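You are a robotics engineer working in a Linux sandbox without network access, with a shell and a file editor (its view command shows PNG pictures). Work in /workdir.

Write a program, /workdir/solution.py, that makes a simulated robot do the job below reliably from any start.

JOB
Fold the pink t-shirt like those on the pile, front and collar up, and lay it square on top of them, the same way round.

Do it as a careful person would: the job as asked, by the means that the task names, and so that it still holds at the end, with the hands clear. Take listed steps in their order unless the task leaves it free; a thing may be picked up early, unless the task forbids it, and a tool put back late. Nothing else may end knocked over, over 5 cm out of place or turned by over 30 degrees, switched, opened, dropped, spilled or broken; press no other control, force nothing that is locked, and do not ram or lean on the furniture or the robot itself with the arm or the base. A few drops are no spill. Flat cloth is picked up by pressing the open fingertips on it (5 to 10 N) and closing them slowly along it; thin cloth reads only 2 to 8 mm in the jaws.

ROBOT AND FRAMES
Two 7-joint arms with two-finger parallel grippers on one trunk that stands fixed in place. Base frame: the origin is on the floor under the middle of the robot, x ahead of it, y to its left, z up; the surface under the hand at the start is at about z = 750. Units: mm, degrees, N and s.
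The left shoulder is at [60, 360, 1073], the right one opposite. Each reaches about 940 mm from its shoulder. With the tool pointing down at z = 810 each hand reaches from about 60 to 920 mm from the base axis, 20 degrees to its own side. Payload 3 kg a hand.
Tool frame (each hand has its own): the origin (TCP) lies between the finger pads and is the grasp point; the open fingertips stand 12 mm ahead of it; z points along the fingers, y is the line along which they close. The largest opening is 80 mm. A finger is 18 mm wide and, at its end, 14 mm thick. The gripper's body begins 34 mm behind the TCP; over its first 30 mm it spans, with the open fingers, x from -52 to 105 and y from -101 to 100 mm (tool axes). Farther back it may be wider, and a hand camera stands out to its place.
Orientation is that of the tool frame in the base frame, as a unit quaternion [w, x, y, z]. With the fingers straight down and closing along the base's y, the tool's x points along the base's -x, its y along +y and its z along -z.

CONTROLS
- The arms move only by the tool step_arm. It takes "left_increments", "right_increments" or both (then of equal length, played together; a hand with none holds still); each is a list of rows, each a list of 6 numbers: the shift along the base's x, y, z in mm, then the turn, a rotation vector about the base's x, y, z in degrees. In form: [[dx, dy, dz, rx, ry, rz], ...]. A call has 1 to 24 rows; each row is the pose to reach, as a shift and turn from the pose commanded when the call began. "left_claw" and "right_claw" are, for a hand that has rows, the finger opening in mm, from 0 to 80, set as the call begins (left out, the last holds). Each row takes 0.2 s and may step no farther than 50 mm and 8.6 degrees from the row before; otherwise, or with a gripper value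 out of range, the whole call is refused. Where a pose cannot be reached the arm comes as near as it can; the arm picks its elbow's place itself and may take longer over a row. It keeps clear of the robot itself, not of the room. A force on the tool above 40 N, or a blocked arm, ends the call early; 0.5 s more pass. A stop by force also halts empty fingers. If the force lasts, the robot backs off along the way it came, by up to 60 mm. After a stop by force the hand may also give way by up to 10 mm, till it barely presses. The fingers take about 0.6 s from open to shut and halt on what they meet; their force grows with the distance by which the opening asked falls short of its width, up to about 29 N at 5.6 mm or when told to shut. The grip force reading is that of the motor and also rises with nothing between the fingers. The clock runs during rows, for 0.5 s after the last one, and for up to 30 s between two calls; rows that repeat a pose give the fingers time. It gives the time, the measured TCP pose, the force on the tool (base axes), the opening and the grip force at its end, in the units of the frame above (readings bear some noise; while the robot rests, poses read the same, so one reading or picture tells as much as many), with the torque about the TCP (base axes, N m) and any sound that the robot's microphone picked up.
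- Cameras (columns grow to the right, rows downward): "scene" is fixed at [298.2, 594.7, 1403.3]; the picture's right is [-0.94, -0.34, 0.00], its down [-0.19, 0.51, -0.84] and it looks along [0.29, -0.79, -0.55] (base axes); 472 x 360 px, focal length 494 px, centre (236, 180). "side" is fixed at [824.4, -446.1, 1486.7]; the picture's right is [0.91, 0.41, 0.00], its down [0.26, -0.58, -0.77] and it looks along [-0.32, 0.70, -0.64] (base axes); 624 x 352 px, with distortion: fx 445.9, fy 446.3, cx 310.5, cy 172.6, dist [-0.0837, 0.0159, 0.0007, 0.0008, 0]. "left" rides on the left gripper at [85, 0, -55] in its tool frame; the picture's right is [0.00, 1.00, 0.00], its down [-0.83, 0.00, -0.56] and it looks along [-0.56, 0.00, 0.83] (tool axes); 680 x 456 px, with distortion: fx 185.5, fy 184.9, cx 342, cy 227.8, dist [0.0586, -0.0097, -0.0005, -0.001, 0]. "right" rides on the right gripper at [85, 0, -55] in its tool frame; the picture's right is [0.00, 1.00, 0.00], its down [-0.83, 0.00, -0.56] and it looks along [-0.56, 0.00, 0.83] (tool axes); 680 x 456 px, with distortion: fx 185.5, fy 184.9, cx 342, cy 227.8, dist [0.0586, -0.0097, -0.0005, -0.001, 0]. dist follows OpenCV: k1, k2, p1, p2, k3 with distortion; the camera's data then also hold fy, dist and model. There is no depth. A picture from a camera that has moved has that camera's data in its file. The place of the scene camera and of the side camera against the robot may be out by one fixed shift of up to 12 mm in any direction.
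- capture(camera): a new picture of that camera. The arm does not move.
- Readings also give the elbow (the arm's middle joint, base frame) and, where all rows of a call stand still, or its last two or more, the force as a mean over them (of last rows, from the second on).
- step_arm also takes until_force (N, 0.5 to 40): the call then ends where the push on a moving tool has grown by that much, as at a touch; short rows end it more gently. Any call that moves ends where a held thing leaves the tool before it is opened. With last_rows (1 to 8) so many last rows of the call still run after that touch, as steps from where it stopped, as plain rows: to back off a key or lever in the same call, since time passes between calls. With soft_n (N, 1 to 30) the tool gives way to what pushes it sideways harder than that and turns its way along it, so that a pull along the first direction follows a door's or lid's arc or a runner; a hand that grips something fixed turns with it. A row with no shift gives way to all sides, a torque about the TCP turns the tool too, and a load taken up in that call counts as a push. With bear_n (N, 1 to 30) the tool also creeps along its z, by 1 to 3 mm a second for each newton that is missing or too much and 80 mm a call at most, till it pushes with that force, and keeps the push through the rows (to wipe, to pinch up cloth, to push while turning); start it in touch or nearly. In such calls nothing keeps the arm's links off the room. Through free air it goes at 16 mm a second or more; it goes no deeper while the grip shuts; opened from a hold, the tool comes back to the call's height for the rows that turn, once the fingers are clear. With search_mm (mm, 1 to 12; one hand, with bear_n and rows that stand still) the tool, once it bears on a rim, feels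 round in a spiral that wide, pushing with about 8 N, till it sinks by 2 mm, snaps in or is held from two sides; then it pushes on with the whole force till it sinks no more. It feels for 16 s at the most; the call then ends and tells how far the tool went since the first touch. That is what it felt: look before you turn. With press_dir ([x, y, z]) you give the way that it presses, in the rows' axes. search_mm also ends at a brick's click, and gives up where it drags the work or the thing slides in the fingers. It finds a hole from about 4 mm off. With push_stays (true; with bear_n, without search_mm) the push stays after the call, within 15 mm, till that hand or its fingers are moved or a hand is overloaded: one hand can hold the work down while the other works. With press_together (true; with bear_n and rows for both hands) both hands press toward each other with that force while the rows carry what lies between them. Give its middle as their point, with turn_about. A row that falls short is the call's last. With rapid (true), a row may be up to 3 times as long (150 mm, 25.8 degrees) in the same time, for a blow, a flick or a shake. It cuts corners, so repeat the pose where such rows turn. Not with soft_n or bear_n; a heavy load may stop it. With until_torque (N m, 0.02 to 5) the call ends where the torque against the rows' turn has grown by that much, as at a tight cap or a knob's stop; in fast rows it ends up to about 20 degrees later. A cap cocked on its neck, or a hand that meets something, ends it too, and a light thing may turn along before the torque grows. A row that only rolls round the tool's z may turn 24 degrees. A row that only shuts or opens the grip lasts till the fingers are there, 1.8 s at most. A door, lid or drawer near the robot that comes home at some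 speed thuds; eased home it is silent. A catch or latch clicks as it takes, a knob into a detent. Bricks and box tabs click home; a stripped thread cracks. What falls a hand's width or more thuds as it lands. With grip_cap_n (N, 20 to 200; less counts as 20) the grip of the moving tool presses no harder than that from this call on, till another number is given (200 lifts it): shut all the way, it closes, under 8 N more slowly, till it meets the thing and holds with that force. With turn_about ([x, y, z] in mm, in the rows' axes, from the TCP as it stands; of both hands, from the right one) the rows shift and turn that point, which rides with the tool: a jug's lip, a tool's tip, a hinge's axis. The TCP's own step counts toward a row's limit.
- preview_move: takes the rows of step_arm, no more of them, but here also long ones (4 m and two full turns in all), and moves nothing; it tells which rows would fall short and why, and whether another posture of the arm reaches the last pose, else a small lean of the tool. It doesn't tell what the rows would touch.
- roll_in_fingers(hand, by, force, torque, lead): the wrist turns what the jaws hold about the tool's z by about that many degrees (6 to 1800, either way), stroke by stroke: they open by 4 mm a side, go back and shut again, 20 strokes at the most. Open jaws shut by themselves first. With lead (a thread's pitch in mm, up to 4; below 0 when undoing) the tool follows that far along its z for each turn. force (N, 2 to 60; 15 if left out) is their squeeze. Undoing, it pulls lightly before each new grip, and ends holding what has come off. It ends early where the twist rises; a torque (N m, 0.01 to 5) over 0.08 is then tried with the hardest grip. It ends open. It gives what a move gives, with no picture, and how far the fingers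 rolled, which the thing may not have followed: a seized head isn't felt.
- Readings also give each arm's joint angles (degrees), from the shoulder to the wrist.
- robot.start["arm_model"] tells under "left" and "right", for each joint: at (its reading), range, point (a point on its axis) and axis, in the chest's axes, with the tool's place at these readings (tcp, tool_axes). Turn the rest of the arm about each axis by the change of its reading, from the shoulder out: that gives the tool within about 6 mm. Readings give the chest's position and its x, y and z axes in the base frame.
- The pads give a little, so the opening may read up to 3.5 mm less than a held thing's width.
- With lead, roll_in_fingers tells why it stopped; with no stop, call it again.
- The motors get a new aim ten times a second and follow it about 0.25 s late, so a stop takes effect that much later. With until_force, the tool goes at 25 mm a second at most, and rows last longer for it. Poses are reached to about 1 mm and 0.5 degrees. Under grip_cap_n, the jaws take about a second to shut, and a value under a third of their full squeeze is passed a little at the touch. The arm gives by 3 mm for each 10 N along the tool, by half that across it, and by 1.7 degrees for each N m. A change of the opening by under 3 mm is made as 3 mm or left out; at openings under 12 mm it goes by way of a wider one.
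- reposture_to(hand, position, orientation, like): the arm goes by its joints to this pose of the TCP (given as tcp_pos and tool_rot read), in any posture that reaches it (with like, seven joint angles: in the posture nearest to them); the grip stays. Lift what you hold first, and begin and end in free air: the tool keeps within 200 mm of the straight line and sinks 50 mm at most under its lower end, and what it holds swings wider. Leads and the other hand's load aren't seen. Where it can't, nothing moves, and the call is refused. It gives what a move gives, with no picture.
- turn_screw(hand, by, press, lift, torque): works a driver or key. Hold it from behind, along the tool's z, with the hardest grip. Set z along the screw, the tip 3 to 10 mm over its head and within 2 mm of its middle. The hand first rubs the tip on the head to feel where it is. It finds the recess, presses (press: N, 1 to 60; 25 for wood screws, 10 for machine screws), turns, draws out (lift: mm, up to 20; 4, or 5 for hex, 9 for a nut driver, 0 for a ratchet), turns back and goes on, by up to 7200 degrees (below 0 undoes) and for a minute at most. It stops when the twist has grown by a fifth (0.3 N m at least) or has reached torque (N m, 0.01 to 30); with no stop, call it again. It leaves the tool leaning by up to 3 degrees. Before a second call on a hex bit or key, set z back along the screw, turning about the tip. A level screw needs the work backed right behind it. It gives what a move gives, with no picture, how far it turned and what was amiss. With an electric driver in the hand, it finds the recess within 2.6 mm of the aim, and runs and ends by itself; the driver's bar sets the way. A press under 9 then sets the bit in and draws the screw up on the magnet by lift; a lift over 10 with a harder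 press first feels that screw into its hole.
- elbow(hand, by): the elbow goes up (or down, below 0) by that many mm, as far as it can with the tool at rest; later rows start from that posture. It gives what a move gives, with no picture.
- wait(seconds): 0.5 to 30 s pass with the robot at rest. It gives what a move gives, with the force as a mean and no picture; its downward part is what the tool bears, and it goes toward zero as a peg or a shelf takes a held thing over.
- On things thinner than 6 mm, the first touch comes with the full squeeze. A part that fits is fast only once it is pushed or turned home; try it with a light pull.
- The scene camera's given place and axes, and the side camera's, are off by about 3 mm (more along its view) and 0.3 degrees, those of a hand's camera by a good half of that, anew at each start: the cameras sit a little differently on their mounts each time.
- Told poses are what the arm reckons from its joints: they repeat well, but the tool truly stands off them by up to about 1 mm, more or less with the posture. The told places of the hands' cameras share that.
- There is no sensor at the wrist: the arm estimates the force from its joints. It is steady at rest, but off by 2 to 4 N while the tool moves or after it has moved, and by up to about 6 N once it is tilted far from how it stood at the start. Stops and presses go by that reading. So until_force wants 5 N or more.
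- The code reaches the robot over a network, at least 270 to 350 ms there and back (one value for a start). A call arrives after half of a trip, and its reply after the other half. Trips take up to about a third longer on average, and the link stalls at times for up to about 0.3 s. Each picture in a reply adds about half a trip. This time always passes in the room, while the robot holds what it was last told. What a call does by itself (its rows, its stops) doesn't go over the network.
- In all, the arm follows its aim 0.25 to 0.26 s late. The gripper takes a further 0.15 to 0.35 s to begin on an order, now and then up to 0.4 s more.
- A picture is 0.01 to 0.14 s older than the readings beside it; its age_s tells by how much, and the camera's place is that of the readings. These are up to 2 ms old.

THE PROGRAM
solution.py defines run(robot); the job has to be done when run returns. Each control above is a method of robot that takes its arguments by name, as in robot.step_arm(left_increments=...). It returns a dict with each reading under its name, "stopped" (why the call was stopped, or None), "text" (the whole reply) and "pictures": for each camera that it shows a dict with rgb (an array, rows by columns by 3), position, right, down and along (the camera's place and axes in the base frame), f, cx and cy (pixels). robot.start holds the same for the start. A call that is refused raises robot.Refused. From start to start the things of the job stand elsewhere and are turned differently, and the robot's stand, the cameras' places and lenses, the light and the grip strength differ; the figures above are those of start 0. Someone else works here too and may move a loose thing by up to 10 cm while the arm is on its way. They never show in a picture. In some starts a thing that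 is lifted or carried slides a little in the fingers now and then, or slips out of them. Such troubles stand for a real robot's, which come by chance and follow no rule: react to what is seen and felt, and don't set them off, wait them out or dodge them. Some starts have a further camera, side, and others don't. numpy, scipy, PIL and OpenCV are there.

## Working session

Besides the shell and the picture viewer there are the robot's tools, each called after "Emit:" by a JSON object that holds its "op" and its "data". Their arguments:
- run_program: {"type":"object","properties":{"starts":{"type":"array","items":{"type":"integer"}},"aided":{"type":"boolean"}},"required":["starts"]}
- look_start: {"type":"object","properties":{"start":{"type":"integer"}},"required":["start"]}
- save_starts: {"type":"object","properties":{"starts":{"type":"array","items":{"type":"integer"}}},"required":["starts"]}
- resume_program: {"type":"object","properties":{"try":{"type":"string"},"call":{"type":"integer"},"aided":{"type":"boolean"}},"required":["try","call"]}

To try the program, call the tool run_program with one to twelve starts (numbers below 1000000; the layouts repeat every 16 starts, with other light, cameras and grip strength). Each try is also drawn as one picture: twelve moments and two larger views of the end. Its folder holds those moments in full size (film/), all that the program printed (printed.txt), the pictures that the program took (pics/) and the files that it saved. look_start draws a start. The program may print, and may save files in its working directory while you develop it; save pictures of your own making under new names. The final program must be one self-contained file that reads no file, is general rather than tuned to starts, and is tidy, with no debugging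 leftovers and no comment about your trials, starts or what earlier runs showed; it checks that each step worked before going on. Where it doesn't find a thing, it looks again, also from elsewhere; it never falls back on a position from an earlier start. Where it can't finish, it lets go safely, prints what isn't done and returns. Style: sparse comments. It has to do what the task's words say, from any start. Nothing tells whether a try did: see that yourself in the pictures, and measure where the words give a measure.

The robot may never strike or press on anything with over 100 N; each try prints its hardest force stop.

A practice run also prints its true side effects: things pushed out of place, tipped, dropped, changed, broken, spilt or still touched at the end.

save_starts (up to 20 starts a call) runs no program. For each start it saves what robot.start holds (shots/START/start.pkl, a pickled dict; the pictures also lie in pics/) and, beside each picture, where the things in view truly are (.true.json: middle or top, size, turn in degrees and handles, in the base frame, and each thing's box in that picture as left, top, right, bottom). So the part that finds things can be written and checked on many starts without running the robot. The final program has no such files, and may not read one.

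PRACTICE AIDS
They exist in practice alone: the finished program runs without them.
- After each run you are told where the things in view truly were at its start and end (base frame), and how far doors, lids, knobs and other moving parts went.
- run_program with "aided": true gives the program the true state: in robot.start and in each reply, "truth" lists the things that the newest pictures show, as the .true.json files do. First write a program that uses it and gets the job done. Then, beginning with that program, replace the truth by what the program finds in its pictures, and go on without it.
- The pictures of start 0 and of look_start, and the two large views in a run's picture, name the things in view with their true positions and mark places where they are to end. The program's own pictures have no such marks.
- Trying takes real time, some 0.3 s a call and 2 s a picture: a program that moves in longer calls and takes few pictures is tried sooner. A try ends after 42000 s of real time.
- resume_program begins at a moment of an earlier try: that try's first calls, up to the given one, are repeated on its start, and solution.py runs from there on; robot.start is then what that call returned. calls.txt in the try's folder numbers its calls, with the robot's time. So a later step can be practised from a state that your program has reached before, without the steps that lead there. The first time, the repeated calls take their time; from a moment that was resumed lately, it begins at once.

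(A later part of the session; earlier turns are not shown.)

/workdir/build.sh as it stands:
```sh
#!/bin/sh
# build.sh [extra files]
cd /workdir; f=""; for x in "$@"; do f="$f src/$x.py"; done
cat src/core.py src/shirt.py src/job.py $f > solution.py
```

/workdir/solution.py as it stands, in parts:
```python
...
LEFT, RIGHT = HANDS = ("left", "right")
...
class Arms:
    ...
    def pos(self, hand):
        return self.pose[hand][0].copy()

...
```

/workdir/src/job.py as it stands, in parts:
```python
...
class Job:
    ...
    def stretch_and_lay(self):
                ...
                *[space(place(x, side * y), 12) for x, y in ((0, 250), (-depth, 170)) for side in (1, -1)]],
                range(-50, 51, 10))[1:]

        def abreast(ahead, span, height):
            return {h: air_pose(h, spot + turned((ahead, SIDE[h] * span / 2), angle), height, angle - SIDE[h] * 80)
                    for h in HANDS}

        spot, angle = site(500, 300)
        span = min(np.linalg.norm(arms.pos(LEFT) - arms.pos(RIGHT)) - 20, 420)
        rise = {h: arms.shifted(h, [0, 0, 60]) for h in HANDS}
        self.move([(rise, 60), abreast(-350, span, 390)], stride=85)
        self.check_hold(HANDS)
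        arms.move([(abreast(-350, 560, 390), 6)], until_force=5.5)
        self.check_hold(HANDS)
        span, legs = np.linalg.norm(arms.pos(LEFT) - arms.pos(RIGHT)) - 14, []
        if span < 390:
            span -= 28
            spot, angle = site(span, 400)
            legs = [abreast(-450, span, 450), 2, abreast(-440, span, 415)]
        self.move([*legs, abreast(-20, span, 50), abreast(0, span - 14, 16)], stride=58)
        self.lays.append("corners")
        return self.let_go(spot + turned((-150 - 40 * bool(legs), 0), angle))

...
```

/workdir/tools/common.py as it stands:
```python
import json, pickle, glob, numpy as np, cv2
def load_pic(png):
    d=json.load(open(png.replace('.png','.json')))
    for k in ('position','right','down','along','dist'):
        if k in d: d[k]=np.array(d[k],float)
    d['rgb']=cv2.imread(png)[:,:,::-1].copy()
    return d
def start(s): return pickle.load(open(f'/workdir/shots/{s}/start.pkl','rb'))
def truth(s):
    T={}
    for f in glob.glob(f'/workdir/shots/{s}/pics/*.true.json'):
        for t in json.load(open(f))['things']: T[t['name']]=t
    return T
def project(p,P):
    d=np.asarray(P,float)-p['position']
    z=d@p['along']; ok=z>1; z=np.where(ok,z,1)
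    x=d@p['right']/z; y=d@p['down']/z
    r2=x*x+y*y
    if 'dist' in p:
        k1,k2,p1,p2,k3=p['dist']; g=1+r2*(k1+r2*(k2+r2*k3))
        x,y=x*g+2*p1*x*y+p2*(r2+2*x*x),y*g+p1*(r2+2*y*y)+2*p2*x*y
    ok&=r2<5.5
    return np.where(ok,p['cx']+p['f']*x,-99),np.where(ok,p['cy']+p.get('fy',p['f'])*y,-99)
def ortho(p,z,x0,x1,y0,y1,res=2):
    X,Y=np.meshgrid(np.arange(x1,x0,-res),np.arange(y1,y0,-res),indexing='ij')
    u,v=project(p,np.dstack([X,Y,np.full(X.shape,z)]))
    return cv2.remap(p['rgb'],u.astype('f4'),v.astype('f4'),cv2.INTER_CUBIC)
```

```bash
cd /workdir && cat src/shirt.py && ls runs | tail -30
```

```text
# ---------------------------------------------------------------- shirt

# Half the outline of a spread t-shirt: x runs from the hem to the collar, y to the side.
HEM, ARMPIT, CUFF, SLEEVE, SHOULDER_SEAM, COLLAR, NAPE = HALF_OUTLINE = np.array(
    [(-205, 157), (53, 157), (21, 208), (95, 245), (162, 152), (200, 54), (189, 25)], float)
BEND = 8.0


def mirrored(point, side):
    return np.asarray(point, float) * [1.0, side]


def along_polygon(polygon, count):
    ring = np.vstack([polygon, polygon[:1]])
    way = np.append(0.0, np.cumsum(np.linalg.norm(np.diff(ring, axis=0), axis=1)))
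    stops = np.linspace(0.0, way[-1], count, endpoint=False)
    return np.column_stack([np.interp(stops, way, ring[:, 0]), np.interp(stops, way, ring[:, 1])])


class Shirt:
    """The outline of a t-shirt that lies open, or with one crease, matched to what is seen."""

    ANCHOR = np.array([GRID_X.mean(), GRID_Y.mean()])
    POLYGON = np.vstack([HALF_OUTLINE, mirrored(HALF_OUTLINE[::-1], -1)])
    DEPTH = depth_inside(drawn(POLYGON + ANCHOR))
    RIM = along_polygon(POLYGON, 90)
    BODY = places(DEPTH > 0)[::37] - ANCHOR
    NO_CREASE = (0.0, 400.0)
    PLAY = np.array([np.inf, np.inf, np.inf, 0.14, 0.14, np.inf, np.inf])

    def __init__(self, mask):
        self.mask, self.edge, self.depth = mask, outline(mask), depth_inside(mask)
        self.samples = along_polygon(self.edge, 110)
        fits = [self.refine(start) for start in self.search()]
        self.error, values = min(fits, key=lambda fit: fit[0] + 0.8 * (fit[1][6] < 400))
        self.centre, self.angle, self.scale, self.crease = values[:2], values[2], values[3:5], values[5:]

    @classmethod
    def inside(cls, points, crease):
        n = direction(crease[0])
        gap = crease[1] - points @ n
        layers = [sample(cls.DEPTH, p + cls.ANCHOR, -200) for p in (points, points + (2 * gap + BEND)[..., None] * n)]
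        return np.minimum(np.maximum(*layers), gap)

    @staticmethod
    def creased(points, crease):
        n = direction(crease[0])
        over = np.clip(points @ n - crease[1], 0.0, None)
        return points - (over + np.clip(over - BEND, 0.0, None))[..., None] * n

    def search(self):
        middle, size, samples = places(self.mask).mean(axis=0), area(self.mask), self.samples[::2]
        angles = np.arange(0.0, 360.0, 10.0)
        turns = np.array([turned(samples - middle, -angle) for angle in angles])
        found = []
        for crease in [self.NO_CREASE] + [(a, d) for a in range(0, 360, 15) for d in range(5, 200, 27)]:
            points = self.creased(self.BODY, crease)
            single = (points == self.BODY).all(axis=1) | (sample(self.DEPTH, points + self.ANCHOR) < 0)
            if crease != self.NO_CREASE and abs(single.sum() * 37 * CELL ** 2 / size - 1) > 0.2:
                continue
            centre = points[single].mean(axis=0)
            errors = np.abs(self.inside(turns + centre, crease)).clip(max=40).mean(axis=1)
            angle = angles[np.argmin(errors)]
            found.append((errors.min(), np.array([*(middle - turned(centre, angle)), angle, 1.0, 1.0, *crease])))
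        return [found[0][1]] + [start for _, start in sorted(found[1:], key=lambda f: f[0])[:7]]

    def refine(self, start):
        free = 5 if start[6] >= 400 else 7

        def misfit(values):
            v = np.append(values, start[free:])
            seen = self.inside(turned(self.samples - v[:2], -v[2]) / v[3:5], v[5:])
            rim = sample(self.depth, v[:2] + turned(self.creased(self.RIM, v[5:]) * v[3:5], v[2]), -200)
            return np.concatenate([seen, rim.clip(max=0), np.repeat(v[3:5] - 1, 12) * 90])

        fit = optimize.least_squares(misfit, start[:free], loss="soft_l1", f_scale=4.0, max_nfev=25, ftol=1e-3,
                                     x_scale=[5, 5, 1.5, 0.02, 0.02, 2, 5][:free],
                                     bounds=(1 - self.PLAY[:free], 1 + self.PLAY[:free]))
        return np.abs(fit.fun[:-24]).clip(max=40).sum() / len(self.samples), np.append(fit.x, start[free:])

    def beyond(self, points):
        return points @ direction(self.crease[0]) - self.crease[1]

    def place(self, points):
        return self.centre + turned(self.creased(np.asarray(points, float), self.crease) * self.scale, self.angle)

    def corner(self, point):
        """Where this corner of the shirt is, if it stands out of the outline by itself."""
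        guess = self.place(point)
        tip = tip_near(self.mask, guess, guess - self.edge.mean(axis=0))
        twin = point - 2 * self.beyond(point) * direction(self.crease[0])
        covered = sample(self.DEPTH, twin + self.ANCHOR, -200) > -12 and abs(self.beyond(point)) > 25
        others = [mirrored(p, side) for p in (HEM, SLEEVE) for side in (1, -1)]
        crowded = np.sort(np.linalg.norm(self.place(others) - guess, axis=1))[1] < 110
        if covered or crowded or np.linalg.norm(tip - guess) > 40 or corner_angle(self.mask, tip) > 125:
            return None
        return tip


def tip_near(mask, guess, outward):
    edge = outline(mask)
    gaps = np.linalg.norm(edge - guess, axis=1)
    near = edge[gaps < gaps.min() + 28]
    scores = near @ unit(outward)
    return near[scores > scores.max() - 1.5].mean(axis=0)


def corner_angle(mask, tip):
    return 360.0 * np.mean(sample(mask, tip + 45.0 * direction(np.arange(0.0, 360.0, 4.0)).T))


def sharp_corners(mask):
    """The pointed places of an outline with their angles, the sharpest first."""
    ring = along_polygon(outline(mask), 300)
    angles, found = np.array([corner_angle(mask, p) for p in ring]), []
    for i in np.argsort(angles):
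        if angles[i] < 118 and all(np.linalg.norm(ring[i] - tip) > 45 for tip, _ in found):
            found.append((ring[i], angles[i]))
    return found


class Piece:
    """Cloth on the table, measured along and across its own heading."""

    def see(self, mask):
        self.mask, self.points = mask, turned(places(mask) - self.centre, -self.angle)

    def place(self, *xy):
        return self.centre + turned(xy, self.angle)

    def extent(self, axis, sign, middle, span):
        band = self.points[np.abs(self.points[:, 1 - axis] - middle) < span]
        if len(band) < 10:
            raise Mishap("the shirt is not where it was laid")
        return sign * np.percentile(sign * band[:, axis], 99.6)

    def end(self, sign, across=0.0, span=10.0):
        return self.extent(0, sign, across, span)

    def side(self, sign, along, span=14.0):
        return self.extent(1, sign, along, span)


class Trunk(Piece):
    """The body of a shirt that lies open, whatever its sleeves do."""

    def __init__(self, shirt):
        def on_sleeve(points):
            return (np.abs(points[:, 1]) > 148) & (points[:, 0] > 10)

        def misfit(v):
            local = turned(shirt.samples - v[:2], -v[2]) / v[3:]
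            seen = sample(Shirt.DEPTH, local + Shirt.ANCHOR, -200)
            rim = sample(shirt.depth, v[:2] + turned(Shirt.RIM[~on_sleeve(Shirt.RIM)] * v[3:], v[2]), -200)
            return np.concatenate([np.where(on_sleeve(local), seen.clip(max=0), seen), rim.clip(max=0), (v[3:] - 1) * 100])

        middle = places(shirt.mask).mean(axis=0)
        fit = min((optimize.least_squares(misfit, [*middle, angle, 1, 1], loss="soft_l1", f_scale=4.0, max_nfev=25,
                                          ftol=1e-3, x_scale=[5, 5, 1.5, 0.02, 0.02])
                   for angle in shirt.angle + np.arange(0, 360, 90)), key=lambda fit: fit.cost)
        self.centre, self.angle, self.scale = fit.x[:2], fit.x[2], fit.x[3:]
        self.error = np.abs(fit.fun[:-2]).sum() / len(shirt.samples)
        self.see(shirt.mask)

    def hem_corner(self, side):
        return tip_near(self.mask, self.place(*mirrored(HEM, side) * self.scale), turned((-1, side), self.angle))

    def sleeve_end(self, side):
        band = self.points[np.abs(self.points[:, 0] - 85) < 55]
        outer = band[side * band[:, 1] > side * self.side(side, 85, 55) - 10]
        return np.array([outer[:, 0].mean(), side * (side * outer[:, 1]).max()])


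class Slab(Piece):
    """A folded, roughly oblong piece whose length runs near the given heading."""

    def __init__(self, mask, angle):
        core = biggest(opened(mask, 24))
        if not core.any():
            raise Mishap("the folded shirt is not in view")
        middle, _, turn = cv2.minAreaRect(outline(core).astype(np.float32))
        self.angle = angle + wrap(turn - angle, 90.0)
        body = turned(places(core) - middle, -self.angle)
        low, high = np.percentile(body, [2, 98], axis=0)
        self.centre = middle + turned((low + high) / 2, self.angle)
        self.length, self.width = (high - low) / 0.96 + CELL
        self.see(mask)
        self.overhang = (np.abs(self.points) - [self.length / 2, self.width / 2]).max()
        self.fill = area(mask) / (self.length * self.width)


class Pile:
    """The topmost folded shirt: its middle, size and the heading of its collar."""

    HEIGHT = 40.0

    def __init__(self, view):
        mask = biggest(opened(closed(view.teal, 4), 10))
        if not 2.5e4 < area(mask) < 6e4 or (grown(mask, 8) & ~view.seen).any():
            raise Trouble("the pile is not in view")
        middle, size, angle = cv2.minAreaRect(outline(mask).astype(np.float32))
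        angle += 90.0 * (size[1] > size[0])
        self.centre, (self.width, self.length) = np.array(middle), sorted(size)
        detail = np.abs(view.light - cv2.GaussianBlur(view.light, (0, 0), 5))
        zone = np.stack(np.meshgrid(np.linspace(-75, -25, 25) + self.length / 2, np.linspace(-55, 55, 45)), -1)
        self.angle = max((angle, angle + 180.0), key=lambda a: sample(detail, self.centre + turned(zone, a)).mean())
012_start22
012_start26
012_start29
012_start31
012_start5
012_start7
013_start0
013_start1
013_start10
013_start12
013_start13
013_start15
013_start2
013_start43
013_start5
013_start6
013_start7
013_start9
014_start0
014_start1
014_start13
014_start15
014_start2
014_start21
014_start22
014_start25
014_start26
014_start28
014_start43
014_start7
```

```bash
cd /workdir && grep -n -B6 -A3 "MISHAP" runs/014_start22/log.txt | cut -c1-260 | head -40; cat tools/dry.py | head -60
```

```text
# dry run of solution.py against a fake robot that only checks the call format
import sys, runpy, numpy as np
sys.path.insert(0,'/workdir/tools')
from common import *
from scipy.spatial.transform import Rotation as Rot
class Fake:
    class Refused(Exception): pass
    def __init__(s,n):
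        s.pile={0:(540,-415),12:(540,-415),1:(640,-415),2:(540,-664),3:(540,-664),5:(540,-714),6:(590,-614),7:(540,-614),9:(590,-664),10:(490,-614),11:(490,-614),14:(490,-614),13:(640,-614),15:(640,-664),4:(958,-53),8:(887,-124)}[n%16]; n%=16; s.start=start(n); s.start['truth']=list(truth(n).values()); s.st={k:v for k,v in s.start.items() if k not in('pictures',)}
    def step_arm(s,**a):
        k=3 if a.get('rapid') else 1; n=set()
        for h in('left','right'):
            if h+'_increments' not in a: assert h+'_claw' not in a; continue
            rows=np.array(a[h+'_increments']); assert 1<=len(rows)<=24; n.add(len(rows))
            P=np.vstack([np.zeros(6),rows])
            assert np.linalg.norm(np.diff(P[:,:3],axis=0),axis=1).max()<=50*k
            Rr=Rot.from_rotvec(P[:,3:],degrees=True); assert np.degrees((Rr[1:]*Rr[:-1].inv()).magnitude()).max()<=8.6*k
            s.st[h+'_tcp_pos']=list(np.array(s.st[h+'_tcp_pos'])+rows[-1,:3])
            q=s.st[h+'_tool_rot']; q=(Rr[-1]*Rot.from_quat(q[1:]+q[:1])).as_quat(); s.st[h+'_tool_rot']=[q[3],q[0],q[1],q[2]]
            if h+'_claw' in a: s.st[h+'_finger_gap']=max(3,a[h+'_claw'])
        assert len(n)==1
        s.st['t']+=0.2*n.pop()+0.85
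        return dict(s.st)
    def preview_move(s,**a): return {'text':'ok'}
    def capture(s,camera):
        s.st['t']+=.5
        return dict(stopped=None,truth=s.start['truth'],pictures=s.start['pictures'])
if __name__=='__main__':
    import os
    for n in sys.argv[1:]: os.environ['START']=n; runpy.run_path('/workdir/solution.py')['run'](Fake(int(n)))
```

```bash
cd /workdir && grep -n -i -B8 -A2 "short\|stopped\|near" runs/014_start22/log.txt | cut -c1-240 | head -40; cat src/ghost.py
```

```text
18-#14 cap right [[607,-256,753],[653,-215,752],[698,-273,751],[579,-121,751]] neck [686,-176,752] open 0.22 top 815.0
19-#15 press<pinch t=37.5 +3.8 7r 8s r [697,59,835] f[-2,2,0] g42.4 j3=25 
20-#16 pinch<take_lowest_point t=40.1 +2.6 6r 6s r [697,59,835] f[-2,1,-1] g0.0 j3=25 
21-  place 73.8 [780,-200] 10
22-#17 stretch_and_lay<open_out t=43.5 +3.4 8r 7s l [419,-159,1224] f[2,-2,3] g0.0 j3=25 | r [453,-362,1224] f[-2,1,0] g0.0 j3=17 
23-#18 stretch_and_lay<open_out t=45.3 +1.8 1r 4s l [417,-158,1224] f[4,-2,2] g0.0 j3=25 | r [453,-363,1224] f[0,1,-1] g0.0 j3=17 
24-  place 1.6 [830,-120] 20
25-#19 stretch_and_lay<open_out t=47.6 +2.3 16r 5s l [401,-174,1248] f[1,-1,1] g0.0 j3=25 | r [444,-358,1254] f[0,-2,-2] g0.0 j3=-9 
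26:  WHY an arm fell short {'left': [37.0, 17.0, 26.0, 71.0, -7.0, 93.0, -4.0], 'right': [14.0, -31.0, -10.0, 122.0, -5.0, 89.0, -90.0]}
27-#20 look<let_go t=51.5 +3.9 8r 9s l [665,-4,1235] f[3,0,0] g46.0 j3=10 | r [670,-365,1233] f[-1,1,-1] g46.0 j3=-9 
28-#22 cap right [[607,-256,753],[653,-215,752],[698,-273,751],[579,-121,751]] neck [686,-176,752] open 0.22 top 815.0

# free-air rehearsal: the cloth is imagined, the arms are real
def setup(spy):
    global TABLE_Z
    rng = np.random.default_rng(START); G = {'front': (START // 16) % 2 == 1, 'mask': None}
    variant(); TAIL = [150, 400, 250][START % 3]
    def shape(centre, angle, creases):
        pts = places(Shirt.DEPTH > 0) - Shirt.ANCHOR
        for c in creases: pts = Shirt.creased(pts, c)
        m = np.zeros(Shirt.DEPTH.shape, bool); ij = np.round(cells(centre + turned(pts, angle))).astype(int)
        m[ij[:, 0].clip(0, m.shape[0] - 1), ij[:, 1].clip(0, m.shape[1] - 1)] = True
        return closed(m, 4)
    old_place = Table.best_place
    def bp(s, *a):
        r = old_place(s, *a); G['place'] = r; return r
    Table.best_place = bp
    real_cloth, real_survey, real_pile = Job.cloth, Job.survey, Job.find_pile
    def cloth(s, views):
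        w = [f.name for f in traceback.extract_stack()]
        if 'survey' in w: return real_cloth(s, views)
        _, c, a = G['place']
        if 'take_lowest_point' in w: return drawn(c + turned([(TAIL, 0), (TAIL + 70, 70), (590, 70), (590, -70), (TAIL + 70, -70)], a))
        if 'stretch_and_lay' in w: return shape(c + turned((-85, 0), a), a + 4, [(0, 90)])
        if 'lay_out' in w or 'stroke_sleeves' in w: G['front'] = False; G['cr'] = []; return shape(c, a, [])
        if 'fold_side' in w:
            G['n'] = G.get('n', 0) + 1
            if BOTH_HANDS or G['n'] % 2 == 0: G['cr'].append((G['side'] * 90, 90))
            return shape(c, a, G['cr'])
        if 'fold_half' in w: return shape(c, a, G['cr'] + [(180, 16) if G['in'] @ direction(a) > 0 else (0, -16)])
        return drawn(s.pile.centre + [15, 5] + turned([(110, 90), (110, -90), (-110, -90), (-110, 90)], s.pile.angle))
    Job.cloth = cloth; Job.front_up = lambda s, m: G['front']
    fs, fo = Job.fold_side, Job.fold
    def fold_side(s, shirt, side, *a): G['side'] = side; return fs(s, shirt, side, *a)
    def fold(s, folds, *a): G['in'] = folds[0][1] - folds[0][0].xy; return fo(s, folds, *a)
    Job.fold_side, Job.fold = fold_side, fold
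    def find_pile(s, near=None):
        if s.pile is None:
            try: real_pile(s, near)
            except Trouble:
                if REAL: raise
                s.pile = Pile.__new__(Pile); s.pile.centre = np.array(spy.r.pile[:2]); s.pile.angle = 0.0; s.pile.width, s.pile.length = 174, 210
            global at
            at = lambda xy, height: np.array([xy[0], xy[1], TABLE_Z + height + (72 if REAL else 0)])
    Job.find_pile = find_pile
    Arms.force = lambda s, h: np.array([0, 0, 8.0])
    Arms.gap = lambda s, h: max(4.0, s.last[h + '_finger_gap'])
    mv = Arms.move
    def move(s, legs, *a, **k):
        if 'until_force' in k: legs = [({h: s.shifted(h, (0.2 if START % 2 else 0.01) * (p[0] - s.pos(h))) for h, p in legs[0][0].items()}, 5)]; k = {}
        bad = [(h, np.round(r[h][0]), round(slack(h, *r[h]))) for r in s.rows(legs, 40) for h in HANDS if slack(h, *r[h]) < 0]
        if bad: log('  SLACK', min(bad, key=lambda b: b[2]))
        why = mv(s, legs, *a, **k)
        if why: log('  WHY', why[:100], {h: np.array(s.last[h + '_joint angles']).round().tolist() for h in HANDS})
        if why and 'force' in why: raise Cap()
    Arms.move = move
```

```bash
cd /workdir && python - <<'E'
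s=open('src/job.py').read()
s=s.replace("span = min(np.linalg.norm(arms.pos(LEFT) - arms.pos(RIGHT)) - 20, 420)","span = np.clip(np.linalg.norm(arms.pos(LEFT) - arms.pos(RIGHT)) - 20, 225, 420)")
s=s.replace("            span -= 28\n","            span = max(span - 28, 230)\n")
open('src/job.py','w').write(s)
E
./build.sh debug var1 ghost && for n in 0 5 13; do timeout 280 python tools/dry.py $n 2>&1 | tail -1 & done; wait; ./build.sh debug var1 real1; python -c "import ast;ast.parse(open('solution.py').read())"; cp src/job.py src/job_015.py
```

```text
done 140 4
done 151 5
done 149 6
```

Emit:
{"op": "run_program", "data": {"starts": [96,97,98,101,102,105,108,109,111,103,106,107], "aided": true}}

```text
start 96: the program ran to its end; ended at 200 s after 84 calls; force stops 0; side effects: none; picture: runs/015_start96/film.png
truly, at the start (base frame, mm): pink t-shirt middle [602.0, 41.0, 772.0], its own corners (two of the hem, then the upper outer ends) [[549.0, 25.0, 753.0], [607.0, 46.0, 752.0], [627.0, -25.0, 751.0], [574.0, 161.0, 751.0]], the middle of its top edge [652.0, 70.0, 752.0], 22% lying open; folded teal t-shirt middle [540.0, -414.0, 781.0], turned -89.0 degrees; folded cream t-shirt middle [550.0, -410.0, 760.0], turned -91.0 degrees
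truly, at the end (base frame, mm): pink t-shirt middle [534.0, -417.0, 806.0], its own corners (two of the hem, then the upper outer ends) [[669.0, -384.0, 802.0], [662.0, -449.0, 797.0], [539.0, -362.0, 807.0], [547.0, -481.0, 811.0]], the middle of its top edge [631.0, -431.0, 815.0], 25% lying open; folded teal t-shirt middle [540.0, -414.0, 781.0], turned -89.0 degrees; folded cream t-shirt middle [550.0, -410.0, 760.0], turned -91.0 degrees; perforated press basket middle [605.0, -660.0, 775.0], turned -90.0 degrees; black press plate middle [495.0, -675.0, 765.0], turned -90.0 degrees
done 199 4134

start 97: the program ran to its end; ended at 211 s after 91 calls; force stops 0; side effects: none; picture: runs/015_start97/film.png
truly, at the start (base frame, mm): pink t-shirt middle [644.0, 26.0, 772.0], its own corners (two of the hem, then the upper outer ends) [[592.0, 6.0, 753.0], [649.0, 31.0, 752.0], [672.0, -38.0, 751.0], [608.0, 144.0, 751.0]], the middle of its top edge [692.0, 58.0, 752.0], 22% lying open; folded teal t-shirt middle [640.0, -414.0, 781.0], turned -89.0 degrees; folded cream t-shirt middle [650.0, -410.0, 760.0], turned -91.0 degrees
truly, at the end (base frame, mm): pink t-shirt middle [649.0, -409.0, 809.0], its own corners (two of the hem, then the upper outer ends) [[755.0, -357.0, 799.0], [723.0, -447.0, 796.0], [701.0, -352.0, 819.0], [653.0, -398.0, 801.0]], the middle of its top edge [756.0, -428.0, 837.0], 24% lying open; folded teal t-shirt middle [640.0, -414.0, 781.0], turned -89.0 degrees; folded cream t-shirt middle [650.0, -410.0, 760.0], turned -91.0 degrees; perforated press basket middle [705.0, -660.0, 775.0], turned -90.0 degrees; black press plate middle [595.0, -675.0, 765.0], turned -90.0 degrees
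done 211 4178

start 98: the program ran to its end; ended at 252 s after 99 calls; force stops 2, the hardest at 58 N; side effects: pink tee is still touched; picture: runs/015_start98/film.png
truly, at the start (base frame, mm): pink t-shirt middle [646.0, -221.0, 772.0], its own corners (two of the hem, then the upper outer ends) [[605.0, -259.0, 753.0], [648.0, -214.0, 752.0], [696.0, -270.0, 751.0], [569.0, -125.0, 751.0]], the middle of its top edge [679.0, -174.0, 752.0], 21% lying open; folded teal t-shirt middle [540.0, -664.0, 781.0], turned -89.0 degrees; folded cream t-shirt middle [550.0, -660.0, 760.0], turned -91.0 degrees
truly, at the end (base frame, mm): pink t-shirt middle [654.0, -666.0, 928.0], its own corners (two of the hem, then the upper outer ends) [[612.0, -707.0, 812.0], [579.0, -717.0, 881.0], [691.0, -706.0, 804.0], [621.0, -671.0, 1001.0]], the middle of its top edge [633.0, -703.0, 831.0], 13% lying open; folded teal t-shirt middle [540.0, -664.0, 781.0], turned -89.0 degrees; folded cream t-shirt middle [550.0, -660.0, 760.0], turned -91.0 degrees; perforated press basket middle [605.0, -910.0, 775.0], turned -90.0 degrees; black press plate middle [495.0, -925.0, 765.0], turned -90.0 degrees
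cap 252 4429

start 101: the program ran to its end; ended at 249 s after 107 calls; force stops 0; side effects: none; picture: runs/015_start101/film.png
truly, at the start (base frame, mm): pink t-shirt middle [587.0, -282.0, 772.0], its own corners (two of the hem, then the upper outer ends) [[532.0, -290.0, 753.0], [592.0, -278.0, 752.0], [601.0, -351.0, 751.0], [577.0, -159.0, 751.0]], the middle of its top edge [641.0, -261.0, 752.0], 22% lying open; folded teal t-shirt middle [540.0, -714.0, 781.0], turned -89.0 degrees; folded cream t-shirt middle [550.0, -710.0, 760.0], turned -91.0 degrees; light switch rocker middle [986.0, -100.0, 1193.0], turned to 7.0 degrees (shut -7.0, open 7.0)
truly, at the end (base frame, mm): pink t-shirt middle [533.0, -719.0, 811.0], its own corners (two of the hem, then the upper outer ends) [[617.0, -661.0, 799.0], [603.0, -780.0, 796.0], [569.0, -704.0, 829.0], [566.0, -776.0, 807.0]], the middle of its top edge [650.0, -656.0, 799.0], 23% lying open; folded teal t-shirt middle [540.0, -715.0, 781.0], turned -89.0 degrees; folded cream t-shirt middle [550.0, -710.0, 760.0], turned -91.0 degrees; perforated press basket middle [605.0, -960.0, 775.0], turned -90.0 degrees; black press plate middle [495.0, -975.0, 765.0], turned -90.0 degrees
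truly, parts that move: light switch rocker turns from -7 (shut) to 7 (open) degrees: 7 at the start, 7 to 7 on the way, 7 at the end; door lever turns from 0 (shut) to 40 (open) degrees: -0 at the start, -0 to -0 on the way, -0 at the end
done 248 5049

start 102: the program ran to its end; ended at 252 s after 86 calls; force stops 0; side effects: pink tee is still touched; picture: runs/015_start102/film.png
truly, at the start (base frame, mm): pink t-shirt middle [650.0, -221.0, 772.0], its own corners (two of the hem, then the upper outer ends) [[607.0, -256.0, 753.0], [653.0, -215.0, 752.0], [698.0, -273.0, 751.0], [579.0, -121.0, 751.0]], the middle of its top edge [686.0, -176.0, 752.0], 22% lying open
truly, at the end (base frame, mm): pink t-shirt middle [493.0, -377.0, 778.0], its own corners (two of the hem, then the upper outer ends) [[447.0, -286.0, 782.0], [594.0, -200.0, 761.0], [526.0, -183.0, 756.0], [435.0, -541.0, 885.0]], the middle of its top edge [437.0, -388.0, 766.0], 35% lying open; folded teal t-shirt middle [590.0, -614.0, 781.0], turned -89.0 degrees; folded cream t-shirt middle [600.0, -610.0, 760.0], turned -91.0 degrees; pomegranate half middle [440.0, -885.0, 763.0], turned -90.0 degrees; black press plate middle [545.0, -875.0, 765.0], turned -90.0 degrees; perforated press basket middle [655.0, -860.0, 775.0], turned -90.0 degrees
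truly, parts that move: door lever turns from 0 (shut) to 40 (open) degrees: -0 at the start, -0 to -0 on the way, -0 at the end
cap 252 4967

start 105: the program ran to its end; ended at 210 s after 88 calls; force stops 0; side effects: none; picture: runs/015_start105/film.png
truly, at the start (base frame, mm): pink t-shirt middle [644.0, -182.0, 772.0], its own corners (two of the hem, then the upper outer ends) [[598.0, -213.0, 753.0], [648.0, -175.0, 752.0], [687.0, -237.0, 751.0], [582.0, -75.0, 751.0]], the middle of its top edge [684.0, -139.0, 752.0], 22% lying open; folded teal t-shirt middle [590.0, -664.0, 781.0], turned -89.0 degrees
truly, at the end (base frame, mm): pink t-shirt middle [582.0, -673.0, 810.0], its own corners (two of the hem, then the upper outer ends) [[693.0, -629.0, 793.0], [652.0, -743.0, 799.0], [602.0, -595.0, 800.0], [573.0, -651.0, 809.0]], the middle of its top edge [692.0, -704.0, 793.0], 23% lying open; folded teal t-shirt middle [590.0, -664.0, 781.0], turned -89.0 degrees; folded cream t-shirt middle [600.0, -660.0, 760.0], turned -91.0 degrees; perforated press basket middle [655.0, -910.0, 775.0], turned -90.0 degrees; black press plate middle [545.0, -925.0, 765.0], turned -90.0 degrees
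truly, parts that move: door lever turns from 0 (shut) to 40 (open) degrees: -0 at the start, -0 to -0 on the way, -0 at the end
done 210 4212

start 108: the program ran to its end; ended at 236 s after 95 calls; force stops 0; side effects: none; picture: runs/015_start108/film.png
truly, at the start (base frame, mm): pink t-shirt middle [607.0, 29.0, 772.0], its own corners (two of the hem, then the upper outer ends) [[558.0, 4.0, 753.0], [611.0, 35.0, 752.0], [643.0, -31.0, 751.0], [558.0, 142.0, 752.0]], the middle of its top edge [651.0, 66.0, 752.0], 22% lying open; folded teal t-shirt middle [540.0, -414.0, 781.0], turned -89.0 degrees; folded cream t-shirt middle [550.0, -410.0, 760.0], turned -91.0 degrees
truly, at the end (base frame, mm): pink t-shirt middle [553.0, -436.0, 806.0], its own corners (two of the hem, then the upper outer ends) [[530.0, -366.0, 793.0], [604.0, -486.0, 793.0], [676.0, -492.0, 796.0], [653.0, -507.0, 759.0]], the middle of its top edge [649.0, -403.0, 820.0], 27% lying open; folded teal t-shirt middle [539.0, -415.0, 781.0], turned -89.0 degrees; folded cream t-shirt middle [550.0, -410.0, 760.0], turned -91.0 degrees; perforated press basket middle [605.0, -660.0, 775.0], turned -90.0 degrees; black press plate middle [495.0, -675.0, 765.0], turned -90.0 degrees
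truly, parts that move: door lever turns from 0 (shut) to 40 (open) degrees: -0 at the start, -0 to -0 on the way, -0 at the end
done 236 4557

start 109: the program ran to its end; ended at 251 s after 106 calls; force stops 2, the hardest at 40 N; side effects: pink tee is still touched; picture: runs/015_start109/film.png
truly, at the start (base frame, mm): pink t-shirt middle [701.0, -206.0, 772.0], its own corners (two of the hem, then the upper outer ends) [[660.0, -244.0, 753.0], [703.0, -199.0, 752.0], [752.0, -254.0, 751.0], [622.0, -111.0, 752.0]], the middle of its top edge [733.0, -158.0, 752.0], 22% lying open; folded teal t-shirt middle [640.0, -615.0, 781.0], turned -89.0 degrees; folded cream t-shirt middle [650.0, -611.0, 760.0], turned -91.0 degrees
truly, at the end (base frame, mm): pink t-shirt middle [707.0, -171.0, 758.0], its own corners (two of the hem, then the upper outer ends) [[886.0, -263.0, 777.0], [633.0, -323.0, 763.0], [454.0, -149.0, 754.0], [845.0, 1.0, 779.0]], the middle of its top edge [698.0, -120.0, 752.0], 67% lying open; folded cream t-shirt middle [650.0, -611.0, 760.0], turned -91.0 degrees; folded teal t-shirt middle [640.0, -615.0, 781.0], turned -89.0 degrees
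cap 250 4951

start 111: the program ran to its end; ended at 251 s after 92 calls; force stops 0; side effects: pink tee is still touched; picture: runs/015_start111/film.png
truly, at the start (base frame, mm): pink t-shirt middle [668.0, -224.0, 772.0], its own corners (two of the hem, then the upper outer ends) [[615.0, -240.0, 753.0], [673.0, -219.0, 752.0], [692.0, -290.0, 751.0], [641.0, -104.0, 751.0]], the middle of its top edge [719.0, -196.0, 752.0], 22% lying open; folded teal t-shirt middle [640.0, -664.0, 781.0], turned -89.0 degrees; folded cream t-shirt middle [650.0, -660.0, 760.0], turned -91.0 degrees
truly, at the end (base frame, mm): pink t-shirt middle [483.0, -404.0, 784.0], its own corners (two of the hem, then the upper outer ends) [[623.0, -224.0, 767.0], [526.0, -296.0, 779.0], [450.0, -516.0, 893.0], [566.0, -297.0, 751.0]], the middle of its top edge [490.0, -530.0, 754.0], 31% lying open; folded teal t-shirt middle [640.0, -664.0, 781.0], turned -89.0 degrees; folded cream t-shirt middle [650.0, -660.0, 760.0], turned -91.0 degrees; pomegranate half middle [490.0, -935.0, 763.0], turned -90.0 degrees
cap 251 4602

start 103: the program ran to its end; ended at 253 s after 87 calls; force stops 0; side effects: none; picture: runs/015_start103/film.png
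truly, at the start (base frame, mm): pink t-shirt middle [570.0, -221.0, 772.0], its own corners (two of the hem, then the upper outer ends) [[520.0, -246.0, 753.0], [574.0, -215.0, 752.0], [605.0, -282.0, 751.0], [522.0, -108.0, 751.0]], the middle of its top edge [615.0, -184.0, 752.0], 22% lying open; light switch rocker middle [986.0, 0.0, 1193.0], turned to 7.0 degrees (shut -7.0, open 7.0); folded teal t-shirt middle [540.0, -614.0, 781.0], turned -89.0 degrees; folded cream t-shirt middle [550.0, -610.0, 760.0], turned -91.0 degrees
truly, at the end (base frame, mm): pink t-shirt middle [568.0, -111.0, 762.0], its own corners (two of the hem, then the upper outer ends) [[386.0, -5.0, 770.0], [390.0, 21.0, 779.0], [560.0, -267.0, 765.0], [664.0, -142.0, 774.0]], the middle of its top edge [747.0, -178.0, 752.0], 38% lying open; light switch rocker middle [986.0, 0.0, 1193.0], turned to 7.0 degrees (shut -7.0, open 7.0)
truly, parts that move: light switch rocker turns from -7 (shut) to 7 (open) degrees: 7 at the start, 7 to 7 on the way, 7 at the end; door lever turns from 0 (shut) to 40 (open) degrees: -0 at the start, -0 to -0 on the way, -0 at the end
cap 252 4981

start 106: the program ran to its end; ended at 252 s after 92 calls; force stops 0; side effects: pink tee is still touched; picture: runs/015_start106/film.png
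truly, at the start (base frame, mm): pink t-shirt middle [550.0, -251.0, 772.0], its own corners (two of the hem, then the upper outer ends) [[496.0, -264.0, 753.0], [555.0, -246.0, 752.0], [570.0, -318.0, 751.0], [529.0, -130.0, 752.0]], the middle of its top edge [602.0, -226.0, 752.0], 22% lying open; light switch rocker middle [936.0, 0.0, 1193.0], turned to 7.0 degrees (shut -7.0, open 7.0); folded teal t-shirt middle [490.0, -614.0, 781.0], turned -89.0 degrees; folded cream t-shirt middle [500.0, -610.0, 760.0], turned -91.0 degrees; door lever middle [972.0, 362.0, 1021.0], turned to -0.0 degrees (shut 0.0, open 40.0)
truly, at the end (base frame, mm): pink t-shirt middle [451.0, -444.0, 792.0], its own corners (two of the hem, then the upper outer ends) [[416.0, -603.0, 855.0], [428.0, -639.0, 825.0], [438.0, -421.0, 751.0], [377.0, -397.0, 762.0]], the middle of its top edge [458.0, -239.0, 759.0], 25% lying open; folded teal t-shirt middle [490.0, -615.0, 781.0], turned -89.0 degrees; folded cream t-shirt middle [500.0, -610.0, 760.0], turned -91.0 degrees; perforated press basket middle [555.0, -860.0, 775.0], turned -90.0 degrees
truly, parts that move: light switch rocker turns from -7 (shut) to 7 (open) degrees: 7 at the start, 7 to 7 on the way, 7 at the end; door lever turns from 0 (shut) to 40 (open) degrees: -0 at the start, -0 to -0 on the way, -0 at the end; door turns from 0 (shut) to 100 (open) degrees: 0 at the start, 0 to 0 on the way, 0 at the end
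cap 251 5125

start 107: the program ran to its end; ended at 239 s after 105 calls; force stops 0; side effects: none; picture: runs/015_start107/film.png
truly, at the start (base frame, mm): pink t-shirt middle [590.0, -245.0, 772.0], its own corners (two of the hem, then the upper outer ends) [[537.0, -264.0, 753.0], [594.0, -240.0, 752.0], [617.0, -310.0, 751.0], [557.0, -126.0, 752.0]], the middle of its top edge [639.0, -214.0, 752.0], 22% lying open; folded teal t-shirt middle [490.0, -614.0, 781.0], turned -89.0 degrees; folded cream t-shirt middle [500.0, -610.0, 760.0], turned -91.0 degrees
truly, at the end (base frame, mm): pink t-shirt middle [489.0, -624.0, 810.0], its own corners (two of the hem, then the upper outer ends) [[580.0, -559.0, 800.0], [602.0, -634.0, 793.0], [499.0, -560.0, 815.0], [455.0, -626.0, 802.0]], the middle of its top edge [585.0, -648.0, 825.0], 22% lying open; folded teal t-shirt middle [490.0, -615.0, 781.0], turned -89.0 degrees; folded cream t-shirt middle [500.0, -610.0, 760.0], turned -91.0 degrees; perforated press basket middle [555.0, -860.0, 775.0], turned -90.0 degrees; black press plate middle [445.0, -875.0, 765.0], turned -90.0 degrees
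truly, parts that move: door lever turns from 0 (shut) to 40 (open) degrees: -0 at the start, -0 to -0 on the way, -0 at the end
done 238 4964
```

```bash
cd /workdir; cat tools/top.py tools/after.py tools/raw.py; ls runs/015_start96 | head -80
```

```text
import sys,pickle; sys.path.insert(0,'/workdir/tools')
from common import *; from sheet import sheet
def top(f,res=1.2,size=660,z=755,centre=None,marks=True):
    p,t=pickle.load(open(f,'rb'))
    if centre is None:
        sys.path.insert(0,'/workdir/src'); import core
        v=core.View(p); m=core.biggest(core.opened(v.pink,8)); P=core.places(m)
        centre=np.round((P.min(0)+P.max(0))/2,-1) if len(P) else np.array([600,-200])
    x0,x1,y0,y1=centre[0]-size/2,centre[0]+size/2,centre[1]-size/2,centre[1]+size/2
    im=ortho(p,z,x0,x1,y0,y1,res)[:,:,::-1].copy()
    im=np.clip(im*(150/np.percentile(im,85)),0,255).astype(np.uint8)
    px=lambda q:(int((y1-q[1])/res),int((x1-q[0])/res))
    for x in range(int(x0//100+1)*100,int(x1),100):
        cv2.putText(im,str(x),(0,px((x,0))[1]+4),0,0.35,(255,255,255),1)
        for y in range(int(y0//100+1)*100,int(y1),100): cv2.circle(im,px((x,y)),1,(255,255,255),-1)
    for y in range(int(y0//100+1)*100,int(y1),100): cv2.putText(im,str(y),(px((0,y))[0]-12,im.shape[0]-3),0,0.35,(255,255,255),1)
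    if t and marks:
        for q,c in zip(t['own_corners']+[t['neck']],[(255,0,0),(255,255,0),(0,255,0),(0,255,255),(0,0,0)]): cv2.circle(im,px(q),3,c,1)
    return im
if __name__=='__main__':
    cols,w=int(sys.argv[1]),int(sys.argv[2]); fs=sys.argv[3:]
    cv2.imwrite('/workdir/v/a.png',sheet([top(f,660/w) for f in fs],cols,w,[f.split('start')[-1][:-4] for f in fs]))
# after.py RUN word [nth...]: the right-camera captures that follow a call whose name contains word
import sys,glob,re
run,word=sys.argv[1:3]; nth=[int(x) for x in sys.argv[3:]]
for d in sorted(glob.glob('/workdir/runs/%s_*'%run),key=lambda d:int(d.split('start')[1])):
    hit=False; out=[]
    for l in open(d+'/log.txt'):
        if re.match(r'#\d+ \S*'+word,l): hit=True
        m=re.match(r'#(\d+) cap right',l)
        if m and hit: out.append('%s/cap%03d_right.pkl'%(d,int(m[1]))); hit=False
    print(*[f for i,f in enumerate(out) if not nth or i in nth],end=' ')
# raw.py cols width crop files...: raw pictures; crop = x0,y0,x1,y1 as fractions for hand cameras
import sys,pickle; sys.path.insert(0,'/workdir/tools')
from common import *; from sheet import sheet
cols,w=int(sys.argv[1]),int(sys.argv[2]); c=[float(x) for x in sys.argv[3].split(',')]; fs=sys.argv[4:]; ims=[]
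for f in fs:
    im=pickle.load(open(f,'rb'))[0]['rgb'][:,:,::-1]; H,W=im.shape[:2]
    if 'scene' not in f: im=im[int(c[1]*H):int(c[3]*H),int(c[0]*W):int(c[2]*W)]
    im=np.clip(im*(170/np.percentile(im,90)),0,255).astype(np.uint8)
    ims.append(cv2.resize(im,(w,int(w*.75)),interpolation=cv2.INTER_CUBIC))
cv2.imwrite('/workdir/v/a.png',sheet(ims,cols,w,[f.split('start')[-1][:-4] for f in fs]))
calls.txt
cap002_left.pkl
cap003_right.pkl
cap005_right.pkl
cap011_right.pkl
cap017_left.pkl
cap025_left.pkl
cap026_right.pkl
cap034_left.pkl
cap035_right.pkl
cap041_left.pkl
cap042_right.pkl
cap047_left.pkl
cap048_right.pkl
cap053_left.pkl
cap054_right.pkl
cap061_left.pkl
cap062_right.pkl
cap064_right.pkl
cap074_right.pkl
cap084_right.pkl
film
film.png
log.txt
peek059_left.pkl
peek068_scene.pkl
peek069_left.pkl
peek071_scene.pkl
peek072_right.pkl
peek078_scene.pkl
peek079_left.pkl
peek081_scene.pkl
peek082_right.pkl
pics
printed.txt
solution.py
```

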